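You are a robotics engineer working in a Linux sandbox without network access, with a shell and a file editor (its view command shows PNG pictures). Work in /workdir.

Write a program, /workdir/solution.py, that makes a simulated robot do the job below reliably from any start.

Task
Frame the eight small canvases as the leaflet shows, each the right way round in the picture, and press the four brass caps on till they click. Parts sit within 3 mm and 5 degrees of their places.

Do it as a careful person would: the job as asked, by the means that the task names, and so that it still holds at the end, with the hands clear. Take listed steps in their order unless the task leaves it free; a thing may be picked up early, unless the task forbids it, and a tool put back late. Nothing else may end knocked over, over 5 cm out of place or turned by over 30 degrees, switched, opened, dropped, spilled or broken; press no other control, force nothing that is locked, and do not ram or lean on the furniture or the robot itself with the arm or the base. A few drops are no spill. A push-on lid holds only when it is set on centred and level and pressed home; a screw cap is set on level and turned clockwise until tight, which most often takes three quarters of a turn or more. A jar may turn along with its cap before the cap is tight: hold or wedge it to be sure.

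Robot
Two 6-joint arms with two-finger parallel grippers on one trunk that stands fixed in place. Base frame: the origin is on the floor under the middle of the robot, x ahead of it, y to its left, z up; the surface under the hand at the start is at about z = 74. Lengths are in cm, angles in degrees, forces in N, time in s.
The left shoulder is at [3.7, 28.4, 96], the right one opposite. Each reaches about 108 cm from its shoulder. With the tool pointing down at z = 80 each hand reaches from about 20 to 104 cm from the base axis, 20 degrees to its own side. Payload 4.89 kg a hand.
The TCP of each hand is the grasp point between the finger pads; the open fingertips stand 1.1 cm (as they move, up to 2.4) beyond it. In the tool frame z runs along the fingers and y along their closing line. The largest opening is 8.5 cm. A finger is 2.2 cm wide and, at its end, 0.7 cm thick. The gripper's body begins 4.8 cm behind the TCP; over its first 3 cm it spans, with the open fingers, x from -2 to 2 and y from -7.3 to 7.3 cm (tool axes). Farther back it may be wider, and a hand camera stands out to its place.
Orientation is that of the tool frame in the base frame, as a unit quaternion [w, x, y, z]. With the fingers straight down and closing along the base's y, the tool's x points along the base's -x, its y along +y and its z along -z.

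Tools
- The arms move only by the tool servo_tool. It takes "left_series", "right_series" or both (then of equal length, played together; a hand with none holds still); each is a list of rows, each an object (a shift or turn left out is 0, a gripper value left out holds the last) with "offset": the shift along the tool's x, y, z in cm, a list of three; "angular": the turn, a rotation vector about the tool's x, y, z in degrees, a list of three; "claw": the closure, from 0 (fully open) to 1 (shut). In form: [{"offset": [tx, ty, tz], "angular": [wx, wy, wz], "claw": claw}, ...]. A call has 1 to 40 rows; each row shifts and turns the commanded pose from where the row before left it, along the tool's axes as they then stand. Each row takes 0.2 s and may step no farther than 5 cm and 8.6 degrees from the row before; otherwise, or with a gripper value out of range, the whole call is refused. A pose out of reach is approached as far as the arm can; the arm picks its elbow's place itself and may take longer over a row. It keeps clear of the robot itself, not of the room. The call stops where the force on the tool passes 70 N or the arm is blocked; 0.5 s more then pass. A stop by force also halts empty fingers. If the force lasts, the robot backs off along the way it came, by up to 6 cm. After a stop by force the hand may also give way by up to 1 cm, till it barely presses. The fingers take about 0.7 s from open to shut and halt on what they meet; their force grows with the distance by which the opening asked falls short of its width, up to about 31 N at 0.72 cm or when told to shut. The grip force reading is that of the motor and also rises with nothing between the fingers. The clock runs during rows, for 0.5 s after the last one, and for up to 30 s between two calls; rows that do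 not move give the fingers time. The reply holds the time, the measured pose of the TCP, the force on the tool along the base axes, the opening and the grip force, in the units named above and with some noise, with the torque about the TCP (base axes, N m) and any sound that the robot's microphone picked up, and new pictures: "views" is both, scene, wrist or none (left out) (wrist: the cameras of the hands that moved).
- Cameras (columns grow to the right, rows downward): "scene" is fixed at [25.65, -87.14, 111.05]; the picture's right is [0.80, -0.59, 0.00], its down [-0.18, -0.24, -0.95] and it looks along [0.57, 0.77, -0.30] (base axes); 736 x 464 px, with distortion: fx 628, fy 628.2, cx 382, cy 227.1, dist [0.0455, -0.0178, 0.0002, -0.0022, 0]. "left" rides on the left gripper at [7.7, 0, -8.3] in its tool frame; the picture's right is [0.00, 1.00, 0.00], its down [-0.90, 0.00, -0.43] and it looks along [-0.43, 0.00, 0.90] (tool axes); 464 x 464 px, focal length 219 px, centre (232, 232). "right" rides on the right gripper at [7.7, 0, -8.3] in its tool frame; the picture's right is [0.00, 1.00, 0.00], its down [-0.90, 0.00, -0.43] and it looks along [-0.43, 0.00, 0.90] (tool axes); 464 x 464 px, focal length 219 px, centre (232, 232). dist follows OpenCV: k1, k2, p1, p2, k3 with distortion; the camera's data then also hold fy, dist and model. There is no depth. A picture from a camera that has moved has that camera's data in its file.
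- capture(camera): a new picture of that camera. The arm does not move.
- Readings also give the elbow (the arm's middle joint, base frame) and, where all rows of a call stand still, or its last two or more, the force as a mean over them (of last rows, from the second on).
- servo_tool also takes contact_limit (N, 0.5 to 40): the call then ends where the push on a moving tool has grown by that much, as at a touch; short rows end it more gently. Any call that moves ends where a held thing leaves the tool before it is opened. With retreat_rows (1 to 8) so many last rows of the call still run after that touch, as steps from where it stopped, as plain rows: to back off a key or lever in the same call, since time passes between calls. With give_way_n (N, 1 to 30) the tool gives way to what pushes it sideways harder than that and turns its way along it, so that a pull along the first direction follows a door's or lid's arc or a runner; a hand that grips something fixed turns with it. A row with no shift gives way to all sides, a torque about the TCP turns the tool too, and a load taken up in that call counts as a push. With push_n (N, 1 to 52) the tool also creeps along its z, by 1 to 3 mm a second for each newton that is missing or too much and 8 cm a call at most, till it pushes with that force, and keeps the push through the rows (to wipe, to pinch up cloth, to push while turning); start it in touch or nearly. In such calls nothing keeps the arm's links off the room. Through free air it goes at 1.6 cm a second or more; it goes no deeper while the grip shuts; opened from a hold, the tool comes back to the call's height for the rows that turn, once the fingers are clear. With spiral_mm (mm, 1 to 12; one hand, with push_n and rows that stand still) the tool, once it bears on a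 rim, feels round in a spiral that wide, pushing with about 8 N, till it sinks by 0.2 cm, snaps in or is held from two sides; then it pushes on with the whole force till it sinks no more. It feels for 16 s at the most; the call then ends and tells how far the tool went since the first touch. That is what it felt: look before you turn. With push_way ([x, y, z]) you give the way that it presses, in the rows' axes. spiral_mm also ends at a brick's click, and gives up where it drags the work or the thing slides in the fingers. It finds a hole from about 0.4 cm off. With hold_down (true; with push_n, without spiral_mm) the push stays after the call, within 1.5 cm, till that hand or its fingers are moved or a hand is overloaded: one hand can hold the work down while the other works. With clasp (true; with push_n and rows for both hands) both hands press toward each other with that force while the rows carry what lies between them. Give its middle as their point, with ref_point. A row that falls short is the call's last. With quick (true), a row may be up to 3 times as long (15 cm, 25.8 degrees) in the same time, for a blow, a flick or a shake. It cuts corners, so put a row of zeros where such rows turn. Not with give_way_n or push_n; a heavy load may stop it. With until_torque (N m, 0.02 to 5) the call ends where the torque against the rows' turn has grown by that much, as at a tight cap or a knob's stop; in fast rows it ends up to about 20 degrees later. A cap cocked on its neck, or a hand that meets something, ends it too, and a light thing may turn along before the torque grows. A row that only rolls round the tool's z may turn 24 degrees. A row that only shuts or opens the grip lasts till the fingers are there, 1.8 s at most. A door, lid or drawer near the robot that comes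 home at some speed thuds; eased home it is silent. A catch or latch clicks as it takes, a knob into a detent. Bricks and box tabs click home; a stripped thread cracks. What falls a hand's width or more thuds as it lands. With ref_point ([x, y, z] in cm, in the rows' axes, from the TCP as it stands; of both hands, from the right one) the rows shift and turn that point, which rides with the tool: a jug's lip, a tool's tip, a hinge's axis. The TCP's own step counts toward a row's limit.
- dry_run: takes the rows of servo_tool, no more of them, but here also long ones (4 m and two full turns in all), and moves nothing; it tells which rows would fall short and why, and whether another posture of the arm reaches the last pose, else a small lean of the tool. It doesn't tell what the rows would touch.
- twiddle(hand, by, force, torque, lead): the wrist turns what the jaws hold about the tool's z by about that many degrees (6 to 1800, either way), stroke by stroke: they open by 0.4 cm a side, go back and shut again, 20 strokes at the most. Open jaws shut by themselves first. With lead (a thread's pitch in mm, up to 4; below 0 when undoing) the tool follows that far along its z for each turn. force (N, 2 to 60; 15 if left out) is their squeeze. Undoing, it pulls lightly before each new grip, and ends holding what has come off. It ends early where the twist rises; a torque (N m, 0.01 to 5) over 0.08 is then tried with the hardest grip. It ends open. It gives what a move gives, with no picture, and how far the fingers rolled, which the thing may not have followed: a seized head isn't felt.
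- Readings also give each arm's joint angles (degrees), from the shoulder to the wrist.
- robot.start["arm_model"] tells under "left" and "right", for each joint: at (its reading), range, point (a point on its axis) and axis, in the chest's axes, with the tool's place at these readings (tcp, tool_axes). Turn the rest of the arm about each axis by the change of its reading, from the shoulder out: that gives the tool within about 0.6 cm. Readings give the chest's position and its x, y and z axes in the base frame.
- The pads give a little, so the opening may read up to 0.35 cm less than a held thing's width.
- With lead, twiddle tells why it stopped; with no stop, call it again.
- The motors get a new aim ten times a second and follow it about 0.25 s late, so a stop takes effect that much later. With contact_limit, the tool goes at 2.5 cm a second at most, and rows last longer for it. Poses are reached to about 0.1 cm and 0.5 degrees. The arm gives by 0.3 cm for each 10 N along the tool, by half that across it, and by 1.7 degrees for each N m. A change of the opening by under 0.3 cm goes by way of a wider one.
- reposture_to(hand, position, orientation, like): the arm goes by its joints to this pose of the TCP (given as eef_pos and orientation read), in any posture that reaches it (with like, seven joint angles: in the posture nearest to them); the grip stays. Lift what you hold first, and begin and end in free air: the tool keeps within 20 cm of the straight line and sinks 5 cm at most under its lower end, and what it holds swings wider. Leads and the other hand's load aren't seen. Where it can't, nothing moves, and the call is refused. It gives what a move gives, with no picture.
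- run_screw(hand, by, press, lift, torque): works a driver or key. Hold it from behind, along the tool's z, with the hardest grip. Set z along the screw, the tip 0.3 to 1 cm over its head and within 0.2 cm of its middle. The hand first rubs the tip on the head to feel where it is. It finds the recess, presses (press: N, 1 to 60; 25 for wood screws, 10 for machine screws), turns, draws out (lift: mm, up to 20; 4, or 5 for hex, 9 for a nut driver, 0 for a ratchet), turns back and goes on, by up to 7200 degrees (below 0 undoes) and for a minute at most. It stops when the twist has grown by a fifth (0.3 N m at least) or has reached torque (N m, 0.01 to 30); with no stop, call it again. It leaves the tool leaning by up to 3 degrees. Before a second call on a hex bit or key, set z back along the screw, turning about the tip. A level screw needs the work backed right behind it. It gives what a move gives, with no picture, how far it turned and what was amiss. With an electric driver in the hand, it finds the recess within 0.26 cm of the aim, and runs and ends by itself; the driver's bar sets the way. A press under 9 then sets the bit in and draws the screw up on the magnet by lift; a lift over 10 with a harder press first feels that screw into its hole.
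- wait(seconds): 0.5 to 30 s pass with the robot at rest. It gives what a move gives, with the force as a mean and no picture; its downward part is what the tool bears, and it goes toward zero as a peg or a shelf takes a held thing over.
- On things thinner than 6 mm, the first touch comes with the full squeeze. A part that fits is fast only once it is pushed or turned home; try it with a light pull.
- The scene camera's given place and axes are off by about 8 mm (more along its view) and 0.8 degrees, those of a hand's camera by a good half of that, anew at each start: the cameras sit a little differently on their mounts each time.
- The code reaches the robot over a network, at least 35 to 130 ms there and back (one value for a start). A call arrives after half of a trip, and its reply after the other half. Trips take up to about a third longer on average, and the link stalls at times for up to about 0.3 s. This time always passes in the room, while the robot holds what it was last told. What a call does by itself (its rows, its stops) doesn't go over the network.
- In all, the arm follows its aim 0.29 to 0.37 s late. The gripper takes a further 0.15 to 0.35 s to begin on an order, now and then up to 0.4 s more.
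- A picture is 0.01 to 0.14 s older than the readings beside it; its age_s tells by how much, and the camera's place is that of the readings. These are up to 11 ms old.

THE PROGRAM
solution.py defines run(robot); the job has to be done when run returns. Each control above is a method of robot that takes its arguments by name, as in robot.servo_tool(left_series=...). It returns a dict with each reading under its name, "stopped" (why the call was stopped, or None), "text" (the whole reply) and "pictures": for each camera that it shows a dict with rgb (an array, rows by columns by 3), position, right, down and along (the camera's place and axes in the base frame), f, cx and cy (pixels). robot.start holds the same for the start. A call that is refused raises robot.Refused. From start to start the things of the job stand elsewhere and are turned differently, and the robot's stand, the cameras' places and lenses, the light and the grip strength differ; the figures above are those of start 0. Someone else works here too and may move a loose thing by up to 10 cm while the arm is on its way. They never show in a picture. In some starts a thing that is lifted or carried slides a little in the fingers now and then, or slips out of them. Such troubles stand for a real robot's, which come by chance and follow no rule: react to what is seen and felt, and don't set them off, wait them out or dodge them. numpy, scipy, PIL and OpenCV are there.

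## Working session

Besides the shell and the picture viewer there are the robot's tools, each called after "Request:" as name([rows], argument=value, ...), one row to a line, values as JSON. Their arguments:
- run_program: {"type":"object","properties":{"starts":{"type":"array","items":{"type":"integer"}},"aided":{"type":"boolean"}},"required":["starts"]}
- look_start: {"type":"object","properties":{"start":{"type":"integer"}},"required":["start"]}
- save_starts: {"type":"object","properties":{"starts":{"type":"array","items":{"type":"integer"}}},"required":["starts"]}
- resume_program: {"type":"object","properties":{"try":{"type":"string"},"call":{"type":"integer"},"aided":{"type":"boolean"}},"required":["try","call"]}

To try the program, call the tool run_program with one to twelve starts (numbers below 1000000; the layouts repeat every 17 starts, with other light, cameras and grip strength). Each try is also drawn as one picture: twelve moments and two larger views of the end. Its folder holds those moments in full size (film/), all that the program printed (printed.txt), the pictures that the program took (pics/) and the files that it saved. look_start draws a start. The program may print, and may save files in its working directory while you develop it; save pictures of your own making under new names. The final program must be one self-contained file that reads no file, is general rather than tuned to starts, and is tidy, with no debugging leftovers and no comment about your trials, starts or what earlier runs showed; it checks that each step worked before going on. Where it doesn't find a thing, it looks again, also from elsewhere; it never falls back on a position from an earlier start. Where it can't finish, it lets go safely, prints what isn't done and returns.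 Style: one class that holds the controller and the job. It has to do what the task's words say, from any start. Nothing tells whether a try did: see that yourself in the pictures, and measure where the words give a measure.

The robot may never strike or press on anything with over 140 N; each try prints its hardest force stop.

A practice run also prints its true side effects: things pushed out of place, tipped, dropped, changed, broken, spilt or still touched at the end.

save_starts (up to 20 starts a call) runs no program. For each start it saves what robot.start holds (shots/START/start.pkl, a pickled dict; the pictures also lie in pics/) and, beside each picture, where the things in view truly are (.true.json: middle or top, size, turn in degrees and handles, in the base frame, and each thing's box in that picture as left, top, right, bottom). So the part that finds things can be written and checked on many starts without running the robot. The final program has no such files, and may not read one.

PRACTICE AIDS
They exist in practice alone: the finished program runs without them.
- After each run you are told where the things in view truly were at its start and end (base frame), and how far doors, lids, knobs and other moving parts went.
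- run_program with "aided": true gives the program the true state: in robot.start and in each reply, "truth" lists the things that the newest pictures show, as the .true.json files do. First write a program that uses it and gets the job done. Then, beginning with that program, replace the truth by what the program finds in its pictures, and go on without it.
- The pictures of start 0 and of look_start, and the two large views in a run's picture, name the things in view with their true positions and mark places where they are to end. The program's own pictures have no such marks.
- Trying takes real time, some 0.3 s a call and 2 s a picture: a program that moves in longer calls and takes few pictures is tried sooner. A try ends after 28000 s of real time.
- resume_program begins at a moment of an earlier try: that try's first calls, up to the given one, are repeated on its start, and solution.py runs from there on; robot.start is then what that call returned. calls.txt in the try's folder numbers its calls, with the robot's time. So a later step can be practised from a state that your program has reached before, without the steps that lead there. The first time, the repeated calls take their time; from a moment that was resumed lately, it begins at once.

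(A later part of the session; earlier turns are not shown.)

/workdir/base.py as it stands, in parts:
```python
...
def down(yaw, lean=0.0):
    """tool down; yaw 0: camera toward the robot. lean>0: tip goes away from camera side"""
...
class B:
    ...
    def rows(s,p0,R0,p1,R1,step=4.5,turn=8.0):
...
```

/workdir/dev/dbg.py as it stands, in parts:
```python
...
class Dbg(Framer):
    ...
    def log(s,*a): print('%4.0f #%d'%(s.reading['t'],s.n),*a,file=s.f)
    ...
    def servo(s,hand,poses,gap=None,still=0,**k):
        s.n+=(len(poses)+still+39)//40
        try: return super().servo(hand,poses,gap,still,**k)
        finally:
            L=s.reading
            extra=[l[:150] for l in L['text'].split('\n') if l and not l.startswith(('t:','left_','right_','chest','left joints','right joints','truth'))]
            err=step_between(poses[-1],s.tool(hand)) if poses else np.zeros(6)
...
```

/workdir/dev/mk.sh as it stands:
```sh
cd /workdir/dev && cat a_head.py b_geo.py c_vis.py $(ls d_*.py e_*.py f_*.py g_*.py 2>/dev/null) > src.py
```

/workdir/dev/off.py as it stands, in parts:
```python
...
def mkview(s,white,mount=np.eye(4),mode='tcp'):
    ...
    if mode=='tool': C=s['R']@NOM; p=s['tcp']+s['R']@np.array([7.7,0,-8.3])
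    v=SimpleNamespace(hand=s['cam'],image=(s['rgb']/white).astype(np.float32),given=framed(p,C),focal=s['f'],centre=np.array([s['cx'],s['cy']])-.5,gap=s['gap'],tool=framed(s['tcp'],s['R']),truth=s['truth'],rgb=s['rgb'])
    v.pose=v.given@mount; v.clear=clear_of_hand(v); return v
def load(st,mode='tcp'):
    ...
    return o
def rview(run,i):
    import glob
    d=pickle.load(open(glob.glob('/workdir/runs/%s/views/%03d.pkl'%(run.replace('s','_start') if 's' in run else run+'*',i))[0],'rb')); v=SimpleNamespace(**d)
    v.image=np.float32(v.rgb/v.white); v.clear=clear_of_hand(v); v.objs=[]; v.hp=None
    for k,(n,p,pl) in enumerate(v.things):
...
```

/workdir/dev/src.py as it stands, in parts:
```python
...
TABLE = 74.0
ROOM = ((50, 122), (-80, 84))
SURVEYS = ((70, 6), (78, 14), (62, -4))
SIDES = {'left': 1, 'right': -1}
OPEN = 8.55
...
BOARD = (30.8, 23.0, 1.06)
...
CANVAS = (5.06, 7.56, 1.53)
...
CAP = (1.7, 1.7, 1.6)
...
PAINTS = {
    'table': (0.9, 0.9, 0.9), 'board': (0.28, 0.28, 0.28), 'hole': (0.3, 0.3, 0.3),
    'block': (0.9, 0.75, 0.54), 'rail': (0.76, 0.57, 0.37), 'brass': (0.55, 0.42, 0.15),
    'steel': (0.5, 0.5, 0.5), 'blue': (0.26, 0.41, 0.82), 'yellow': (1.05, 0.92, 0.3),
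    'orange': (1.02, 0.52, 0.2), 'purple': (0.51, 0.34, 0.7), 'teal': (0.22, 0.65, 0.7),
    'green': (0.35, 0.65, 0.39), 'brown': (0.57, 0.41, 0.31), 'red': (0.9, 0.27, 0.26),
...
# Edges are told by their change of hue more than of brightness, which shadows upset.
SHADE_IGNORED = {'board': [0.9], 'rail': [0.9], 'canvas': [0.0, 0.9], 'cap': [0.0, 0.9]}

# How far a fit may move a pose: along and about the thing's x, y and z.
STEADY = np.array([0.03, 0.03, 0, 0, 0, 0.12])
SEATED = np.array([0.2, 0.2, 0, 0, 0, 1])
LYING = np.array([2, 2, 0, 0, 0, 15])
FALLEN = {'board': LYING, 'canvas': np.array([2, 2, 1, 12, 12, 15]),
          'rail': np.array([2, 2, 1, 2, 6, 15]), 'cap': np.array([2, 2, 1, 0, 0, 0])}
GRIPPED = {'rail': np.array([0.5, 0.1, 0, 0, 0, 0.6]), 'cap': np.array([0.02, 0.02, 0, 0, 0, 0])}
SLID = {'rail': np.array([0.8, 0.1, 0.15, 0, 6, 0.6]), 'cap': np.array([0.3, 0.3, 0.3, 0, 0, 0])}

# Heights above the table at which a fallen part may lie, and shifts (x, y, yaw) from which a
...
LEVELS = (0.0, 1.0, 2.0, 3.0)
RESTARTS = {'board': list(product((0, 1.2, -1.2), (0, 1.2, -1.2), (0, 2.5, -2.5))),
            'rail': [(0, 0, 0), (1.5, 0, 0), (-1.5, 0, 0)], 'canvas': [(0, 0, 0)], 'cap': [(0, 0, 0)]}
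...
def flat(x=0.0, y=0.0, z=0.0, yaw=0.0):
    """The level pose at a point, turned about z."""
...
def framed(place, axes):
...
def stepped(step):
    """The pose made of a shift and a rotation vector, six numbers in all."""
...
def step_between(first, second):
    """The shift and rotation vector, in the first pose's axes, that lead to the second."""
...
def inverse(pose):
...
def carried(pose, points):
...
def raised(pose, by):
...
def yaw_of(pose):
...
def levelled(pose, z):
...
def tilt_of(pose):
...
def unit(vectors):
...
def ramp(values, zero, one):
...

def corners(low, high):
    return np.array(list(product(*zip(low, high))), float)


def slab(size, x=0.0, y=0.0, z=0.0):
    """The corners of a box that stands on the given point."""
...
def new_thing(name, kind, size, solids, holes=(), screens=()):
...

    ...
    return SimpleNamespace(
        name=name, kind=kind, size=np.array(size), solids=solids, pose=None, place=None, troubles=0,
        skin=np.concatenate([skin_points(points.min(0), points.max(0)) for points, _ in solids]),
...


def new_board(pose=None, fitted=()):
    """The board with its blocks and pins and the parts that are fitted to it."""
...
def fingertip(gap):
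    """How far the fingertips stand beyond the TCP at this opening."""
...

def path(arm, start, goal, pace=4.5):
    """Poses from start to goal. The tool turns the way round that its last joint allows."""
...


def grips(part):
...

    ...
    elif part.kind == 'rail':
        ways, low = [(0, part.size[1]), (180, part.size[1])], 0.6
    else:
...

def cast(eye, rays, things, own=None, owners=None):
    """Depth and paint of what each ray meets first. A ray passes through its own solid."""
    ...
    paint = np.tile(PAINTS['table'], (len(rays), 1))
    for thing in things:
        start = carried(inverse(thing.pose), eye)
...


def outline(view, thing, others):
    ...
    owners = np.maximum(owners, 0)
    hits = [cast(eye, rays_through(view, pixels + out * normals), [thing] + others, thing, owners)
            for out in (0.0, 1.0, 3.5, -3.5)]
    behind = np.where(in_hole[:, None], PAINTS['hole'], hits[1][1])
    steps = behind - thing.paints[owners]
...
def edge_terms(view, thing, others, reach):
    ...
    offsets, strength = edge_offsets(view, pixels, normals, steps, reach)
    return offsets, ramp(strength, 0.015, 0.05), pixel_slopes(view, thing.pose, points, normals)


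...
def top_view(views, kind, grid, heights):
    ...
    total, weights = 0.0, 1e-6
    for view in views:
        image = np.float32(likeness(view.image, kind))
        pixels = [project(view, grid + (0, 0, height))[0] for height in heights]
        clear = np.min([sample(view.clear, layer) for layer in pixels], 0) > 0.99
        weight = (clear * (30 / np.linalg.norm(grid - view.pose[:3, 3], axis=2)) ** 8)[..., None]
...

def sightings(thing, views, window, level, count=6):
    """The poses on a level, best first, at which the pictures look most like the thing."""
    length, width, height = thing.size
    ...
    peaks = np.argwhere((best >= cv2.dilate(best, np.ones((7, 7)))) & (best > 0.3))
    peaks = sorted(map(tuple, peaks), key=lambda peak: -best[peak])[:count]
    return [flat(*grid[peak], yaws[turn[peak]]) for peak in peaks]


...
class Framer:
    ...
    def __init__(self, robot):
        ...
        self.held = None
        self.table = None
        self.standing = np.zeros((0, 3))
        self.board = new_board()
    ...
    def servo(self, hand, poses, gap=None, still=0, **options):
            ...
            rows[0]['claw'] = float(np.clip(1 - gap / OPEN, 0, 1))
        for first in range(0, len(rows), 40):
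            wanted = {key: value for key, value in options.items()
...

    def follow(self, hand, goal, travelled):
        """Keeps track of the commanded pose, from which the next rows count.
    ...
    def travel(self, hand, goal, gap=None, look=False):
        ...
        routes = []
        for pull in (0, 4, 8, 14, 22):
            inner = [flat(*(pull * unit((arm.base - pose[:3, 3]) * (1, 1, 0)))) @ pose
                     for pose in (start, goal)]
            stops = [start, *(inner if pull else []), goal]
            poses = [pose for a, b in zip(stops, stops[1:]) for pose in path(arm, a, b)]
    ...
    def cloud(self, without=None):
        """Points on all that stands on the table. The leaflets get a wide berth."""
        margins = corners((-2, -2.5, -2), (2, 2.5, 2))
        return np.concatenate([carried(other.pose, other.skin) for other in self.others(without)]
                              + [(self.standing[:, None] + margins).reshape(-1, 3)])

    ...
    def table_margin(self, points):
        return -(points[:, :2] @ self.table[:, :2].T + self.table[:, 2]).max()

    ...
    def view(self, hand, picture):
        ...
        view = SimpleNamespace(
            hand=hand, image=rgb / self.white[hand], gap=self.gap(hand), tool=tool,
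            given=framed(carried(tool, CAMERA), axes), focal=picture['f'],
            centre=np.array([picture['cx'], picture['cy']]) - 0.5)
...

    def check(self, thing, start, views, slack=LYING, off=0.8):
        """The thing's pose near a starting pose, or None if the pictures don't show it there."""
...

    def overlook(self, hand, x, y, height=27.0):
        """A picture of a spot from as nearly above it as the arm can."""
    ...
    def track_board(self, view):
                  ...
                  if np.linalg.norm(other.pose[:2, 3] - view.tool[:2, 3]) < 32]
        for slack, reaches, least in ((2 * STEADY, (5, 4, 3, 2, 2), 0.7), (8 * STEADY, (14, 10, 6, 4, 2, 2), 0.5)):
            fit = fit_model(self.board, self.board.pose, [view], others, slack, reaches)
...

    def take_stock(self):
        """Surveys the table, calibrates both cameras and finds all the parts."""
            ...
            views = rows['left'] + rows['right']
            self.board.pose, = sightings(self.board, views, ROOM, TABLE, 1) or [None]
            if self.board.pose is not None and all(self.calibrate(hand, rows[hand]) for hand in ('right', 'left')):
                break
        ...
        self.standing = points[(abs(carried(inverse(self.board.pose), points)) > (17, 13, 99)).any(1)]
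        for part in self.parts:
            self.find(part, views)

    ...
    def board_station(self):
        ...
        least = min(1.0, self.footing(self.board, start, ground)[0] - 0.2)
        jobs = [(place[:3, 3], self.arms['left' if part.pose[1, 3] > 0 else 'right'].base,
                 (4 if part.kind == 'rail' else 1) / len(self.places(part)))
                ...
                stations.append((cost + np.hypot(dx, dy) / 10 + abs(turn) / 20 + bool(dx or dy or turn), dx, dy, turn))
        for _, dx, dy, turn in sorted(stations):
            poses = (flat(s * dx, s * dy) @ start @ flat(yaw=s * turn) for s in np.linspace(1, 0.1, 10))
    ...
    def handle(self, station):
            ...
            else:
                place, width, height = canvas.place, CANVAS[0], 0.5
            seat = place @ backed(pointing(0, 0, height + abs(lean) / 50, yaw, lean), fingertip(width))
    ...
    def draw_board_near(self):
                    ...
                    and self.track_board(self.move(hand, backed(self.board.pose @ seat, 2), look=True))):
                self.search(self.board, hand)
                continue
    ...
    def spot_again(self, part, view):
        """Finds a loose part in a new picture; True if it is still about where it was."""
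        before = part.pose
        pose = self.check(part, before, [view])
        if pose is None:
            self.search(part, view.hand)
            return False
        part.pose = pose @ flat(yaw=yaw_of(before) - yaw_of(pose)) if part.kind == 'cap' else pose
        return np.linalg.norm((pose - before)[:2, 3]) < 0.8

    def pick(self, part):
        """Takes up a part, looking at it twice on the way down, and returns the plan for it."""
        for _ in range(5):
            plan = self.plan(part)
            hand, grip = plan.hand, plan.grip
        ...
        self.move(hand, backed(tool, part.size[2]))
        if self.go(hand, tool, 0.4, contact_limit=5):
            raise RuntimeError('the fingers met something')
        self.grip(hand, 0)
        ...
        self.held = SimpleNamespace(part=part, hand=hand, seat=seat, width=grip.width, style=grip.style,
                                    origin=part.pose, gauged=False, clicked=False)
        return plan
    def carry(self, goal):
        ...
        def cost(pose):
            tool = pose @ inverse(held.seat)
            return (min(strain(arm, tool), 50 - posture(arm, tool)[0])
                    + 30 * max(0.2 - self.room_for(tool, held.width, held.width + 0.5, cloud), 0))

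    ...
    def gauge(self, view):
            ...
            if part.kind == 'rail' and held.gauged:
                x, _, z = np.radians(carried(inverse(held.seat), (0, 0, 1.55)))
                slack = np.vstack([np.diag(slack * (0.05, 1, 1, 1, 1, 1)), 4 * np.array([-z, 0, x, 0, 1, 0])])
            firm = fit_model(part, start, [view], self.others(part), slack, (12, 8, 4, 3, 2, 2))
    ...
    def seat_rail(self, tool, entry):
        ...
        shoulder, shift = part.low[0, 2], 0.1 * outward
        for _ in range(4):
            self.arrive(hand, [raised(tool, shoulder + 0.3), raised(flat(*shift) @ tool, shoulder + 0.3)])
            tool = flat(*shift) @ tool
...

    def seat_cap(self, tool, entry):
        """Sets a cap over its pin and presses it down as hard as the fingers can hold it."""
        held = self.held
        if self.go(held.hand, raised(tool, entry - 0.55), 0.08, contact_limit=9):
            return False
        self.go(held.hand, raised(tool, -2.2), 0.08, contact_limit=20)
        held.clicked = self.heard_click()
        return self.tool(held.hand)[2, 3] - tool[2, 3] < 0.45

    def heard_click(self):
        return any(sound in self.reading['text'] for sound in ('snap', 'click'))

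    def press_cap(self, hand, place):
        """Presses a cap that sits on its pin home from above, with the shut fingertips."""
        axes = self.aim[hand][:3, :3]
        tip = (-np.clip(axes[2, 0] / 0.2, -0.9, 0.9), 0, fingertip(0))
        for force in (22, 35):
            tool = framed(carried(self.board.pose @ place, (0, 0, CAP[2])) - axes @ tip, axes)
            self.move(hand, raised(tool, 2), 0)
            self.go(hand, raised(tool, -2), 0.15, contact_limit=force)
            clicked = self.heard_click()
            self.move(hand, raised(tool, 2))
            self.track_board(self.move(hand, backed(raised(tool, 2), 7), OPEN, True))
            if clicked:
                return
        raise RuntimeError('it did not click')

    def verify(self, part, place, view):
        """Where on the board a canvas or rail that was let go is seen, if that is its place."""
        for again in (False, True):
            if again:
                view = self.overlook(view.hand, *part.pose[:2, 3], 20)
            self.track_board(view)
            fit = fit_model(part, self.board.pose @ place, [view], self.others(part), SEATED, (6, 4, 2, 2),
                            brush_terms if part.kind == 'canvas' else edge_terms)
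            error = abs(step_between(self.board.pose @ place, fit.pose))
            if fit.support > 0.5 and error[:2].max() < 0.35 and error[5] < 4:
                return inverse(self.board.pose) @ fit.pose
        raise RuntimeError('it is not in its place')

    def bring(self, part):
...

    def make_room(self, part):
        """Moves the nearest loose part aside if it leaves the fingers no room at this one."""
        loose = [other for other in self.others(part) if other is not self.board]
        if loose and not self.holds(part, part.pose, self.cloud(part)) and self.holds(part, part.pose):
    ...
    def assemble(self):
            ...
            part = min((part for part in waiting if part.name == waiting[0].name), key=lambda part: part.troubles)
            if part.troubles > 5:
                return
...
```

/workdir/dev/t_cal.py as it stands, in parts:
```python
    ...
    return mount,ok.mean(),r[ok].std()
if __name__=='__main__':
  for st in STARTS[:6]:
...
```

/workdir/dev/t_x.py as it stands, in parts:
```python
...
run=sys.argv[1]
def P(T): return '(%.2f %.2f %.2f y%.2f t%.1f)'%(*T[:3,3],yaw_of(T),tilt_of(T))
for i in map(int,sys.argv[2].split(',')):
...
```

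```bash
cd /workdir/dev; mkdir -p bak/v016 && cp a_head.py b_geo.py c_vis.py d_ctl.py e_job.py bak/v016/
cat > ed.py <<'E'
import sys
def rep(f,a,b,n=1):
    s=open('/workdir/dev/'+f).read()
    assert s.count(a)==n,(f,s.count(a),a[:70])
    open('/workdir/dev/'+f,'w').write(s.replace(a,b))
def between(f,a,b,new):
    s=open('/workdir/dev/'+f).read()
    assert s.count(a)==1,(f,s.count(a),a)
    i=s.index(a); j=s.index(b,i+1) if b else len(s)
    open('/workdir/dev/'+f,'w').write(s[:i]+new+s[j:])
E
cat > p1.py <<'E'
from ed import *
# head
rep('a_head.py',"""GRIPPED = {'rail': np.array([0.5, 0.1, 0, 0, 0, 0.6]), 'cap': np.array([0.02, 0.02, 0, 0, 0, 0])}
SLID = {'rail': np.array([0.8, 0.1, 0.15, 0, 6, 0.6]), 'cap': np.array([0.3, 0.3, 0.3, 0, 0, 0])}
""","""GRIPPED = {'rail': np.array([0.03, 0.1, 0.3, 0, 0, 0.6]), 'cap': np.array([0.02, 0.02, 0.3, 0, 0, 0])}
SLID = {'rail': np.array([0.8, 0.1, 0.3, 0, 6, 0.6]), 'cap': np.array([0.1, 0.1, 0.6, 0, 0, 0])}

# How far a fitted part can be from the middle of its place.
PLAY = np.array([0.12, 0.12, 0, 0, 0, 0.4])
""")
rep('a_head.py',"""SHADE_IGNORED = {'board': [0.9], 'rail': [0.9], 'canvas': [0.0, 0.9], 'cap': [0.0, 0.9]}
""","""SHADE_IGNORED = {'board': [0.9], 'rail': [0.9], 'canvas': [0.0, 0.9], 'cap': [0.0, 0.9]}
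CLEAR_EDGE = {'board': 0.05, 'rail': 0.05, 'canvas': 0.05, 'cap': 0.14}
""")
# geo
rep('b_geo.py',"pose=None, place=None, troubles=0,","pose=None, place=None, face=None, troubles=0,")
rep('b_geo.py',"[(0, part.size[1]), (180, part.size[1])], 0.6","[(0, part.size[1]), (180, part.size[1])], 1.05")
# vision
between('c_vis.py','def cast(','    for thing in things:','''def cast(view, pixels, things, own, owners):
    """Depth and paint of what is seen at each pixel, looking through that pixel's own solid.

    Beyond the table the paint is unknown.
    """
    eye, rays = view.pose[:3, 3], rays_through(view, pixels)
    ground = eye + rays * (TABLE - eye[2]) / rays[:, 2:]
    depth = np.full(len(rays), np.inf)
    paint = np.where(margins(view.table, ground)[:, None] > 0.3, PAINTS['table'], np.nan)
''')
rep('c_vis.py',"""    hits = [cast(eye, rays_through(view, pixels + out * normals), [thing] + others, thing, owners)
            for out in (0.0, 1.0, 3.5, -3.5)]
""","""    hits = [cast(view, pixels + out * normals, [thing] + others, thing, owners) for out in (0.0, 1.0, 3.5, -3.5)]
""")
rep('c_vis.py',"""    return offsets, ramp(strength, 0.015, 0.05), pixel_slopes(view, thing.pose, points, normals)
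""","""    weights = ramp(strength / CLEAR_EDGE[thing.kind], 0.3, 1)
    return offsets, weights, pixel_slopes(view, thing.pose, points, normals)
""")
rep('b_geo.py',"def corners(low, high):",'''def margins(polygon, points):
    """How far points lie inside a convex polygon, given by the equations of its sides."""
    return -(points[:, :2] @ polygon[:, :2].T + polygon[:, 2]).max(1)


def corners(low, high):''')
rep('c_vis.py','''def sightings(thing, views, window, level, count=6):
    """The poses on a level, best first, at which the pictures look most like the thing."""''','''def sightings(thing, views, window, level):
    """Scores and poses on a level at which the pictures look most like the thing."""''')
rep('c_vis.py',"""    peaks = sorted(map(tuple, peaks), key=lambda peak: -best[peak])[:count]
    return [flat(*grid[peak], yaws[turn[peak]]) for peak in peaks]
""","""    return [(best[peak], flat(*grid[peak], yaws[turn[peak]])) for peak in map(tuple, peaks)]
""")
# controller
rep('d_ctl.py',"""        self.table = None
""","""        self.clicked = False
        self.table = np.array([(0, 0, -99.0)])
""")
between('d_ctl.py',"        for first in range(0, len(rows), 40):","    def follow(",'''        short = False
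        for first in range(0, len(rows), 40):
            wanted = {key: value for key, value in options.items()
                      if key != 'views' or first + 40 >= len(rows)}
            self.reading = self.robot.servo_tool(**{f'{hand}_series': rows[first:first + 40]}, **wanted)
            self.clicked |= any(sound in self.reading['text'] for sound in ('snap', 'click'))
            if poses and not self.reading['stopped']:
                error = abs(step_between(poses[:first + 40][-1], self.tool(hand)))
                short = error[:3].max() > 3 or error[3:].max() > 6
            if short or self.reading['stopped']:
                break
        self.follow(hand, poses[-1] if poses else self.aim[hand], np.abs(steps + [np.zeros(6)]).sum(0))
        if self.held:
            self.held.part.pose = self.tool(hand) @ self.held.seat
            if self.gap(hand) < self.held.width - 0.45 or 'left the tool' in (self.reading['stopped'] or ''):
                self.held.part.pose = levelled(self.held.part.pose, TABLE)
                self.held = None
                raise RuntimeError('it slipped out of the fingers')
        if short:
            raise RuntimeError('the arm fell short')
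        return self.reading['stopped']

''')
rep('d_ctl.py',"""        for pull in (0, 4, 8, 14, 22):
            inner = [flat(*(pull * unit((arm.base - pose[:3, 3]) * (1, 1, 0)))) @ pose
                     for pose in (start, goal)]
""","""        for pull in (0, 4, 8, 14, 22, 32, 44):
            inner = [drawn_in(arm, pose, pull) for pose in (start, goal)]
""")
rep('b_geo.py',"def path(arm, start",'''def drawn_in(arm, tool, by):
    """A pose moved towards the shoulder, but not close to it."""
    inward = (arm.base - tool[:3, 3]) * (1, 1, 0)
    return flat(*(np.clip(np.linalg.norm(inward) - 58, 0, by) * unit(inward))) @ tool


def path(arm, start''')
rep('d_ctl.py',"""        margins = corners((-2, -2.5, -2), (2, 2.5, 2))""","""        berth = corners((-2, -2.5, -2), (2, 2.5, 2))""")
rep('d_ctl.py',"self.standing[:, None] + margins","self.standing[:, None] + berth")
rep('d_ctl.py',"""        return -(points[:, :2] @ self.table[:, :2].T + self.table[:, 2]).max()""","""        return margins(self.table, points).min()""")
rep('d_ctl.py',"gap=self.gap(hand), tool=tool,\n","gap=self.gap(hand), tool=tool, table=self.table,\n")
between('d_ctl.py',"    def check(","    def overlook(",'''    def check(self, thing, start, views, slack=LYING):
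        """The fit of a thing near a starting pose, or None if the pictures don't show it there.

        A canvas that has been seen from close by is known by its brushwork.
        """
        def distance(view):
            return np.linalg.norm(view.pose[:3, 3] - start[:3, 3])

        views = sorted(views, key=distance)[:4]
        if thing.face is not None:
            fit = fit_model(thing, start, views, [], slack, (12, 10, 6, 3, 2), brush_terms)
            return fit if fit.seen > 20 and fit.support > 0.4 else None
        reach = np.clip(0.8 * views[0].focal / distance(views[0]), 3, 14)
        fit = fit_model(thing, start, views, self.others(thing), slack, np.geomspace(reach, 2, 5).round())
        if fit.seen < 12 or fit.spread[:2].max() > 0.12 or fit.support < 0.6:
            return None
        if thing.kind != 'canvas':
            return fit
        best = max(views, key=lambda view: face_seen(view, fit.pose)[1].mean().round(1))
        right, reversed_ = (resemblance(thing, fit.pose @ flat(yaw=turn), best) for turn in (0, 180))
        return fit if right > max(0.45, reversed_ + 0.15) else None

    def vacant(self, thing, pose):
        """Whether a thing's top would be over the table at this pose, and not part of another thing."""
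        top = carried(pose, [thing.size * (0, 0, 1)])
        return self.table_margin(top) > -3 and all(
            distance_to_boxes(carried(inverse(other.pose), top), other.low, other.high) > 0.3
            for other in self.others(thing))

    def guesses(self, thing, views, window, levels):
        """The vacant poses, best first, at which the pictures look most like the thing."""
        scored = [entry for level in levels for entry in sightings(thing, views, window, TABLE + level)]
        poses = [pose for _, pose in sorted(scored, key=lambda entry: -entry[0]) if self.vacant(thing, pose)]
        if thing is self.board and thing.pose is not None:
            poses = [pose @ flat(yaw=0 if pose[:3, 0] @ thing.pose[:3, 0] > 0 else 180) for pose in poses]
        return poses[:12]

    def find(self, thing, views, starts, slack=LYING):
        """Fits a thing from several starting poses; sets its pose to the best fit, if there is one."""
        best = None
        for start, (x, y, yaw) in product(starts, RESTARTS[thing.kind]):
            fit = self.check(thing, start @ flat(x, y, 0, yaw), views, slack)
            if fit and self.vacant(thing, fit.pose) and (not best or fit.support > best.support):
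                best = fit
                if best.support > 0.8:
                    break
        if best:
            lying = abs(carried(best.pose, slab(thing.size * (1, 1, 0)))[:, 2] - TABLE).max() < 0.5
            thing.pose = levelled(best.pose, TABLE) if lying else best.pose
        return bool(best)

    def look_round(self, thing, guess, levels):
        """Looks for a thing from three sides, at and around a pose."""
        x, y = guess[:2, 3]
        hand = self.working
        if not self.held and (not hand or y * SIDES[hand] < -15):
            hand = 'left' if y > 0 else 'right'
        height = 27 if thing.kind in ('board', 'rail') else 21
        views = [self.overlook(hand, x + ahead, y + side, height) for ahead, side in ((0, -7), (6, 0), (0, 7))]
        if thing is not self.board:
            self.track_board(views[1])
        starts = self.guesses(thing, views, ((x - 16, x + 16), (y - 16, y + 16)), levels)
        return self.find(thing, views, [guess] + starts, FALLEN[thing.kind])

    def search(self, thing):
        """Looks for a thing round where it last was, then wherever on the table something is like it."""
        levels = LEVELS[:1] if thing is self.board else LEVELS
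        if self.working:
            self.rise(self.working)
        if thing.pose is not None and self.look_round(thing, thing.pose, levels):
            return
        visited = []
        for x, lean in SURVEYS:
            views = [view for hand in ([self.working] if self.held else SIDES) for view in self.survey(hand, x, lean)]
            for guess in self.guesses(thing, views, ROOM, levels)[:6]:
                if all(np.linalg.norm((guess - other)[:2, 3]) > 6 for other in visited):
                    visited.append(guess)
                    if self.look_round(thing, guess, levels):
                        return
        raise RuntimeError('it is nowhere to be seen')

''')
rep('d_ctl.py',"def overlook(self, hand, x, y, height=27.0):","def overlook(self, hand, x, y, height):")
between('d_ctl.py',"        for slack, reaches, least in (","    def take_stock",'''        fit = fit_model(self.board, self.board.pose, [view], others, 2 * STEADY, (5, 4, 3, 2, 2))
        if fit.seen < 10:
            return True
        if fit.support < 0.7:
            fit = fit_model(self.board, self.board.pose, [view], others, 8 * STEADY, (14, 10, 6, 4, 2, 2))
            if fit.support < 0.5 or fit.spread[:2].max() > 0.04:
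                return False
        self.board.pose = fit.pose
        return True

''')
rep('d_ctl.py',"""            self.board.pose, = sightings(self.board, views, ROOM, TABLE, 1) or [None]
""","""            self.board.pose = next(iter(self.guesses(self.board, views, ROOM, LEVELS[:1])), None)
""")
rep('d_ctl.py',"""        for part in self.parts:
            self.find(part, views)""","""        for view in views:
            view.table = self.table
        for part in self.parts:
            self.find(part, views, self.guesses(part, views, ROOM, LEVELS[:1]))""")
# job
between('e_job.py',"        jobs = [(place[:3, 3]","        for _, dx, dy, turn in sorted(stations):",'''        jobs = [(place[:3, 3], int(part.pose[1, 3] < 0), part.kind == 'rail', 1 / len(self.places(part)))
                for part in self.others(self.board) for place in self.places(part)]
        if not jobs:
            return start
        points, hands, rails, shares = (np.array(values) for values in zip(*jobs))
        shoulders = np.array([self.arms[hand].base for hand in SIDES])
        stations = []
        for dx, dy, turn in product(range(-16, 1), range(-20, 21, 2), range(-24, 25, 4)):
            pose = flat(dx, dy) @ start @ flat(yaw=turn)
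            margin = self.table_margin(carried(pose, slab(BOARD)))
            if margin > 2 or not (dx or dy or turn):
                spans = np.linalg.norm((carried(pose, points)[:, None] - shoulders)[..., :2], axis=2)
                cost = (shares * (1 + 3 * rails)) @ np.maximum(spans[range(len(hands)), hands] - 89, 0) ** 2 / 30
                cost += rails @ np.maximum(spans.min(1) - 90.5, 0) ** 2 / 4 + max(5 - margin, 0) ** 2 / 4
                cost += np.hypot(dx, dy) / 10 + abs(turn) / 20 + bool(dx or dy or turn)
                stations.append((cost, dx, dy, turn))
''')
rep('e_job.py',"canvas.place, CANVAS[0], 0.5","canvas.place, CANVAS[0], 1.05")
rep('e_job.py',"self.search(self.board, hand)","self.search(self.board)",3)
between('e_job.py',"        before = part.pose\n","    def pick(",'''        before = part.pose
        fit = self.check(part, before, [view])
        if not fit:
            self.search(part)
            return False
        part.pose = fit.pose @ flat(yaw=yaw_of(before) - yaw_of(fit.pose)) if part.kind == 'cap' else fit.pose
        return np.linalg.norm((fit.pose - before)[:2, 3]) < 0.8

''')
rep('e_job.py',"        for _ in range(5):\n            plan =","        for _ in range(4):\n            plan =")
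rep('e_job.py',"""        if self.go(hand, tool, 0.4, contact_limit=5):
            raise""","""        if self.go(hand, tool, 0.4, contact_limit=5) and (self.tool(hand) - tool)[2, 3] > 0.45:
            raise""")
rep('e_job.py',"origin=part.pose, gauged=False, clicked=False)","origin=part.pose, gauged=False)")
rep('e_job.py',"""            return (min(strain(arm, tool), 50 - posture(arm, tool)[0])
""","""            spare, _, roll = posture(arm, tool)
            return (min(strain(arm, tool), 50 - spare) + abs(roll - posture(arm, self.aim[held.hand])[2]) / 400
""")
rep('e_job.py',"(0, 0, 1.55)))","(0, 0, 1.8)))")
rep('e_job.py',"slack * (0.05, 1, 1, 1, 1, 1)","slack * (1, 1, 0.1, 1, 1, 1)")
between('e_job.py',"    def seat_cap(","    def make_room(",'''    def seat_cap(self, tool, entry):
        """Sets a cap over its pin, feeling round if it lands on the tip, and presses it down."""
        hand = self.held.hand

        def threaded():
            return (self.tool(hand) - tool)[2, 3] < entry - 0.3

        self.go(hand, raised(tool, entry - 0.55), 0.08, contact_limit=4)
        if not threaded():
            self.servo(hand, [], still=2, push_n=9, spiral_mm=3, push_way=(-tool[2, :3]).tolist())
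        if not threaded():
            return False
        if not self.clicked:
            self.go(hand, raised(self.tool(hand), -2.5), 0.08, contact_limit=20)
        return True

    def press_cap(self, cap, place):
        """Presses a cap that sits on its pin home from above, with the shut fingertips."""
        options = self.holds(cap, self.board.pose @ place, self.cloud(cap), True)
        if not options:
            raise RuntimeError('its place is out of reach')
        (hand, _), (_, grip) = min(options.items(), key=lambda option: option[1][0])
        axes = (self.board.pose @ place @ grip.tool)[:3, :3]
        tip = (-np.clip(axes[2, 0] / 0.2, -0.9, 0.9), 0, fingertip(0))
        for force in (22, 35):
            tool = framed(carried(self.board.pose @ place, (0, 0, CAP[2])) - axes @ tip, axes)
            self.travel(hand, backed(raised(tool, 2), 7), 0)
            self.move(hand, raised(tool, 2))
            self.go(hand, raised(tool, -2), 0.15, contact_limit=force)
            self.move(hand, raised(tool, 2))
            self.track_board(self.move(hand, backed(raised(tool, 2), 7), OPEN, True))
            if self.clicked:
                return
        raise RuntimeError('it did not click')

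    def verify(self, part, place, view):
        """Where on the board a part that was let go is seen, if that is its place."""
        for again in (False, True):
            if again:
                view = self.overlook(view.hand, *part.pose[:2, 3], 20)
            self.track_board(view)
            if part.kind == 'cap' and self.clicked:
                return place
            fit = fit_model(part, self.board.pose @ place, [view], self.others(part), SEATED, (6, 4, 2, 2),
                            brush_terms if part.kind == 'canvas' else edge_terms)
            error = step_between(self.board.pose @ place, fit.pose)
            if fit.support > 0.5 and abs(error[:2]).max() < 0.5 and abs(error[5]) < 4:
                return place @ stepped(np.clip(error, -PLAY, PLAY))
        raise RuntimeError('it is not in its place')

    def place_under(self, part):
        """The free place in which a part lies already, or None."""
        points = slab(part.size * (0, 0, 0) if part.kind == 'cap' else part.size)
        for place, turn in product(self.places(part), (0, 180) if part.kind == 'rail' else (0,)):
            apart = carried(part.pose, points) - carried(self.board.pose @ place @ flat(yaw=turn), points)
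            if (abs(apart) < (0.5, 0.5, 0.8 if part.kind == 'cap' else 0.5)).all():
                return place
        return None

    def bring(self, part):
        """Takes one part to its place, or to a spot from which it can go there."""
        if part.pose is None or part.troubles:
            self.search(part)
        place = self.place_under(part)
        if place is None:
            self.clear_the_way(part)
            plan = self.pick(part)
            if plan.spot is not None:
                self.lay_down(plan.spot)
                return
            place = self.verify(part, self.fit(plan.place), self.let_go())
        if part.kind == 'cap' and not self.clicked:
            self.press_cap(part, place)
        part.place, self.clicked = place, False
        self.board = new_board(self.board.pose, [other for other in self.parts if other.place is not None])

''')
between('e_job.py',"    def make_room(","        loose = [other",'''    def clear_the_way(self, part):
        """Moves the board if the part's place is hard to reach, and a neighbour that crowds the part."""
        costs = [cost for place in self.places(part)
                 for cost, _ in self.holds(part, self.board.pose @ place, placing=True).values()]
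        if min(costs, default=np.inf) > 1.5:
            self.draw_board_near()
''')
rep('e_job.py',"if part.troubles > 5:","if part.troubles > 4:")
rep('dbg.py',"hand,poses,gap,still,**k)\n        finally","hand,poses,gap,still,**k)\n        except RuntimeError as e:\n            s.log('  servo raised',e,s.reading['stopped'],'gap',s.gap(hand)); raise\n        finally")
rep('off.py',"v.clear=clear_of_hand(v); v.objs=[]","v.clear=clear_of_hand(v); v.table=getattr(v,'table',None) if hasattr(v,'table') else table_of(run); v.objs=[]")
rep('off.py',"def rview(","def table_of(run):\n    return pickle.load(open('/workdir/runs/%s/stock.pkl'%run.replace('s','_start'),'rb'))['table']\ndef rview(")
rep('off.py',"truth=s['truth'],rgb=s['rgb'])","truth=s['truth'],rgb=s['rgb'],table=np.array([(0,0,-99.)]))")
E
python3 p1.py && sh mk.sh && python3 -c "import src" && cat > exp.py <<'E'
from src import *
import src
def go(d):
    d.take_stock()
    d.attempt('board',d.draw_board_near)
    offs=iter([(0.15,0),(0,0.25),(-0.2,-0.2),(0.05,-0.1),(0,0),(0,0),(0,0),(0,0),(0,0)]+[(0,0)]*30)
    old=d.seat_cap
    def sc(tool,entry):
        o=next(offs); d.log('OFFSET',o)
        tool=flat(*o)@tool
        d.move(d.held.hand,raised(tool,entry+0.4))
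        r=old(tool,entry); d.log('seat_cap',r,d.clicked,'h %.2f'%(d.tool(d.held.hand)-tool)[2,3]) ; return r
    d.seat_cap=sc
    for c in d.parts[12:]:
        d.attempt('cap',d.bring,c)
E
sed -i "s/extra=\[l\[:150\]/extra=[l[:330]/" dbg.py; cat /workdir/solution.py
```

```text
import sys; sys.path.insert(0,'/workdir/dev')
from dbg import run
```

```bash
cd /workdir/dev; grep -nE 'slipped|SEARCH|found' ../runs/016_start4/log.txt | head -8 | cut -c1-150; cat > t_br.py <<'E'
from off import *
def P(T): return '(%.2f %.2f %.2f y%.2f t%.1f)'%(*T[:3,3],yaw_of(T),tilt_of(T))
import glob
def state(run,n): 
    f=Framer.__new__(Framer); vars(f).update(pickle.load(open('/workdir/runs/%s/state_%d.pkl'%(run.replace('s','_start'),n),'rb')))
    for t in [f.board]+f.parts:
        if not hasattr(t,'face'): t.face=None
    return f
if __name__=='__main__':
  run='016s4'
  ns=sorted(int(p.split('_')[-1][:-4]) for p in glob.glob('/workdir/runs/016_start4/state_*.pkl')); print(ns)
  calls=[rview(run,i).call for i in range(30,62)]; print(list(zip(range(30,62),calls)))
  for n in ns:
    f=state(run,n)
    for p in f.parts[:8]:
        if p.troubles==1 and p.place is None:
            ids=[i for i,c in zip(range(30,62),calls) if c>n][:3]; V=[rview(run,i) for i in ids]
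            x,y=p.pose[:2,3]; t=time.time()
            G=f.guesses(p,V,((x-16,x+16),(y-16,y+16)),LEVELS); print(p.name,ids,[P(g) for g in G[:3]],time.time()-t)
            for g in [p.pose]+G[:5]:
                r=fit_model(p,g,V,[],FALLEN['canvas'],(12,10,6,3,2),brush_terms); print('   ',P(r.pose),round(r.support,2),r.seen)
            print([ (t['centre'],t['yaw']) for t in V[0].truth if p.name in t['name']])
E
python3 t_br.py
```

```text
47: 254 #100 TROUBLE RuntimeError('it slipped out of the fingers')
49: 256 #102 SEARCH red (81.42 38.53 74.00 y-67.47 t0.0) TRUE [81.4, 38.4] z74.0 y-67.0 t0
51: 262 #105 found red (81.41 38.48 74.00 y-67.52 t0.0) TRUE [81.4, 38.4] z74.0 y-67.0 t0
64: 309 #130 TROUBLE RuntimeError('it slipped out of the fingers')
66: 312 #132 SEARCH brown (82.46 -5.58 74.00 y1.47 t0.0) TRUE [82.5, -5.6] z75.1 y1.0 t0
75: 320 #135 found brown (82.50 -5.38 75.90 y1.53 t13.2) TRUE [82.5, -5.6] z75.1 y1.0 t0
78: 332 #137 SEARCH brown (82.50 -5.38 75.90 y1.53 t13.2) TRUE [82.5, -5.6] z75.1 y1.0 t0
106: 373 #152 found brown (82.69 -5.33 75.92 y3.59 t13.2) TRUE [82.5, -5.6] z75.1 y1.0 t0
[0, 27, 34, 49, 64, 79, 94, 102, 120, 132, 216, 313, 408, 505, 600]
[(30, 51), (31, 57), (32, 64), (33, 65), (34, 66), (35, 72), (36, 79), (37, 80), (38, 81), (39, 87), (40, 94), (41, 95), (42, 96), (43, 103), (44, 104), (45, 105), (46, 106), (47, 107), (48, 113), (49, 120), (50, 121), (51, 122), (52, 128), (53, 133), (54, 134), (55, 135), (56, 137), (57, 138), (58, 139), (59, 140), (60, 142), (61, 143)]
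red [43, 44, 45] ['(81.42 38.53 74.00 y-70.00 t0.0)', '(81.42 38.53 75.00 y-70.00 t0.0)', '(81.42 38.53 76.00 y-70.00 t0.0)'] 0.6067423820495605
    (81.39 38.48 74.00 y-67.51 t0.7) 1.0 270
    (81.39 38.48 74.00 y-67.51 t0.8) 1.0 270
    (81.39 38.48 74.00 y-67.51 t0.7) 1.0 270
    (81.39 38.48 74.01 y-67.50 t0.7) 1.0 270
    (81.39 38.48 74.01 y-67.48 t0.8) 1.0 270
    (69.25 41.81 74.08 y167.70 t4.0) 0.15 132
[([81.4, 38.4, 74.8], -67.0)]
brown [53, 54, 55] ['(82.46 -5.58 75.00 y0.00 t0.0)', '(81.96 -5.08 77.00 y0.00 t0.0)', '(82.46 -5.08 76.00 y0.00 t0.0)'] 0.5515580177307129
    (82.44 -5.54 75.17 y0.91 t1.4) 1.0 270
    (82.44 -5.54 75.17 y0.92 t1.5) 1.0 270
    (82.44 -5.54 75.17 y0.95 t1.4) 1.0 270
    (82.44 -5.54 75.17 y0.92 t1.4) 1.0 270
    (72.30 -18.33 76.94 y179.18 t14.5) 0.03 204
    (74.16 -17.11 75.78 y150.84 t1.5) 0.04 262
[([82.5, -5.6, 75.9], 1.0)]
```

Request:
run_program(starts=[3,8], aided=true)

```text
start 3: the program ran to its end; ended at 281 s after 106 calls; force stops 0; side effects: none; picture: runs/017_start3/film.png
truly, at the start (base frame, cm): backing board middle [83.0, 14.6, 76.2], turned -92.0 degrees; blue mini canvas middle [91.6, 60.9, 74.8], turned -75.0 degrees; yellow mini canvas middle [65.0, 41.3, 74.8], turned -155.0 degrees; orange mini canvas middle [91.6, 49.3, 74.8], turned -60.0 degrees; purple mini canvas middle [77.1, 37.4, 74.8], turned 88.0 degrees; teal mini canvas middle [95.3, 38.9, 74.8], turned 116.0 degrees; green mini canvas middle [71.5, 66.1, 74.8], turned -36.0 degrees; brown mini canvas middle [68.9, 54.1, 74.8], turned 85.0 degrees; red mini canvas middle [79.9, 44.5, 74.8], turned -85.0 degrees; long frame rail middle [86.6, -6.8, 75.2], turned 3.0 degrees; long frame rail middle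 [79.6, -14.3, 75.2], turned -1.0 degrees; short frame rail middle [76.5, -18.5, 75.2], turned 1.0 degrees; short frame rail middle [73.4, -25.9, 75.2], turned 3.0 degrees; corner cap middle [92.7, -19.2, 74.8], turned -88.0 degrees; corner cap middle [90.8, -24.0, 74.8], turned -109.0 degrees; corner cap middle [105.9, -19.3, 74.8], turned -104.0 degrees
truly, at the end (base frame, cm): backing board middle [76.1, 10.5, 76.2], turned -88.0 degrees; blue mini canvas middle [91.6, 60.9, 74.8], turned -75.0 degrees; yellow mini canvas middle [65.0, 41.3, 74.8], turned -155.0 degrees; orange mini canvas middle [91.6, 49.3, 74.8], turned -60.0 degrees; purple mini canvas middle [77.1, 37.4, 74.8], turned 88.0 degrees; teal mini canvas middle [95.3, 38.9, 74.8], turned 116.0 degrees; green mini canvas middle [71.5, 66.1, 74.8], turned -36.0 degrees; brown mini canvas middle [68.9, 54.1, 74.8], turned 85.0 degrees; red mini canvas middle [79.9, 44.5, 74.8], turned -85.0 degrees; long frame rail middle [86.6, -6.8, 75.2], turned 3.0 degrees; long frame rail middle [79.6, -14.3, 75.2], turned -1.0 degrees; short frame rail middle [76.5, -18.5, 75.2], turned 1.0 degrees; short frame rail middle [73.4, -25.9, 75.2], turned 3.0 degrees; corner cap middle [66.1, -4.4, 78.4], turned -100.0 degrees; corner cap middle [64.9, 24.5, 78.4], turned -70.0 degrees; corner cap middle [86.0, 25.4, 78.4], turned -87.0 degrees

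start 8: the program ran to its end; ended at 251 s after 99 calls; force stops 0; side effects: none; picture: runs/017_start8/film.png
truly, at the start (base frame, cm): backing board middle [83.3, -2.2, 76.2], turned -94.0 degrees; blue mini canvas middle [81.6, 41.7, 74.8], turned 75.0 degrees; yellow mini canvas middle [69.8, 22.5, 74.8], turned 86.0 degrees; orange mini canvas middle [94.2, 31.5, 74.8], turned -55.0 degrees; purple mini canvas middle [80.7, 18.5, 74.8], turned 90.0 degrees; teal mini canvas middle [97.3, 18.8, 74.8], turned -93.0 degrees; green mini canvas middle [71.3, 39.6, 74.8], turned -9.0 degrees; brown mini canvas middle [67.1, 29.6, 74.8], turned 91.0 degrees; red mini canvas middle [80.4, 30.5, 74.8], turned 150.0 degrees; long frame rail middle [82.0, -21.5, 75.2], turned 1.0 degrees; long frame rail middle [81.1, -27.0, 75.2], turned 0.0 degrees; short frame rail middle [78.1, -34.0, 75.2], turned 7.0 degrees; short frame rail middle [86.1, -50.2, 75.2], turned 8.0 degrees; corner cap middle [99.7, -25.7, 74.8], turned -89.0 degrees; corner cap middle [96.3, -36.7, 74.8], turned 0.0 degrees; corner cap middle [107.2, -36.1, 74.8], turned -180.0 degrees
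truly, at the end (base frame, cm): backing board middle [76.3, -2.2, 76.2], turned -91.0 degrees; blue mini canvas middle [81.6, 41.7, 74.8], turned 75.0 degrees; yellow mini canvas middle [69.8, 22.5, 74.8], turned 86.0 degrees; orange mini canvas middle [94.2, 31.5, 74.8], turned -55.0 degrees; purple mini canvas middle [80.7, 18.5, 74.8], turned 90.0 degrees; teal mini canvas middle [97.3, 18.8, 74.8], turned -93.0 degrees; green mini canvas middle [71.3, 39.6, 74.8], turned -9.0 degrees; brown mini canvas middle [67.1, 29.6, 74.8], turned 91.0 degrees; red mini canvas middle [80.4, 30.5, 74.8], turned 150.0 degrees; long frame rail middle [82.0, -21.5, 75.2], turned 1.0 degrees; long frame rail middle [81.1, -27.0, 75.2], turned 0.0 degrees; short frame rail middle [78.1, -34.0, 75.2], turned 7.0 degrees; short frame rail middle [86.1, -50.2, 75.2], turned 8.0 degrees; corner cap middle [86.7, -16.8, 78.4], turned -85.0 degrees; corner cap middle [66.0, 12.5, 78.4], turned 40.0 degrees; corner cap middle [87.1, 12.1, 78.4], turned -151.0 degrees
```

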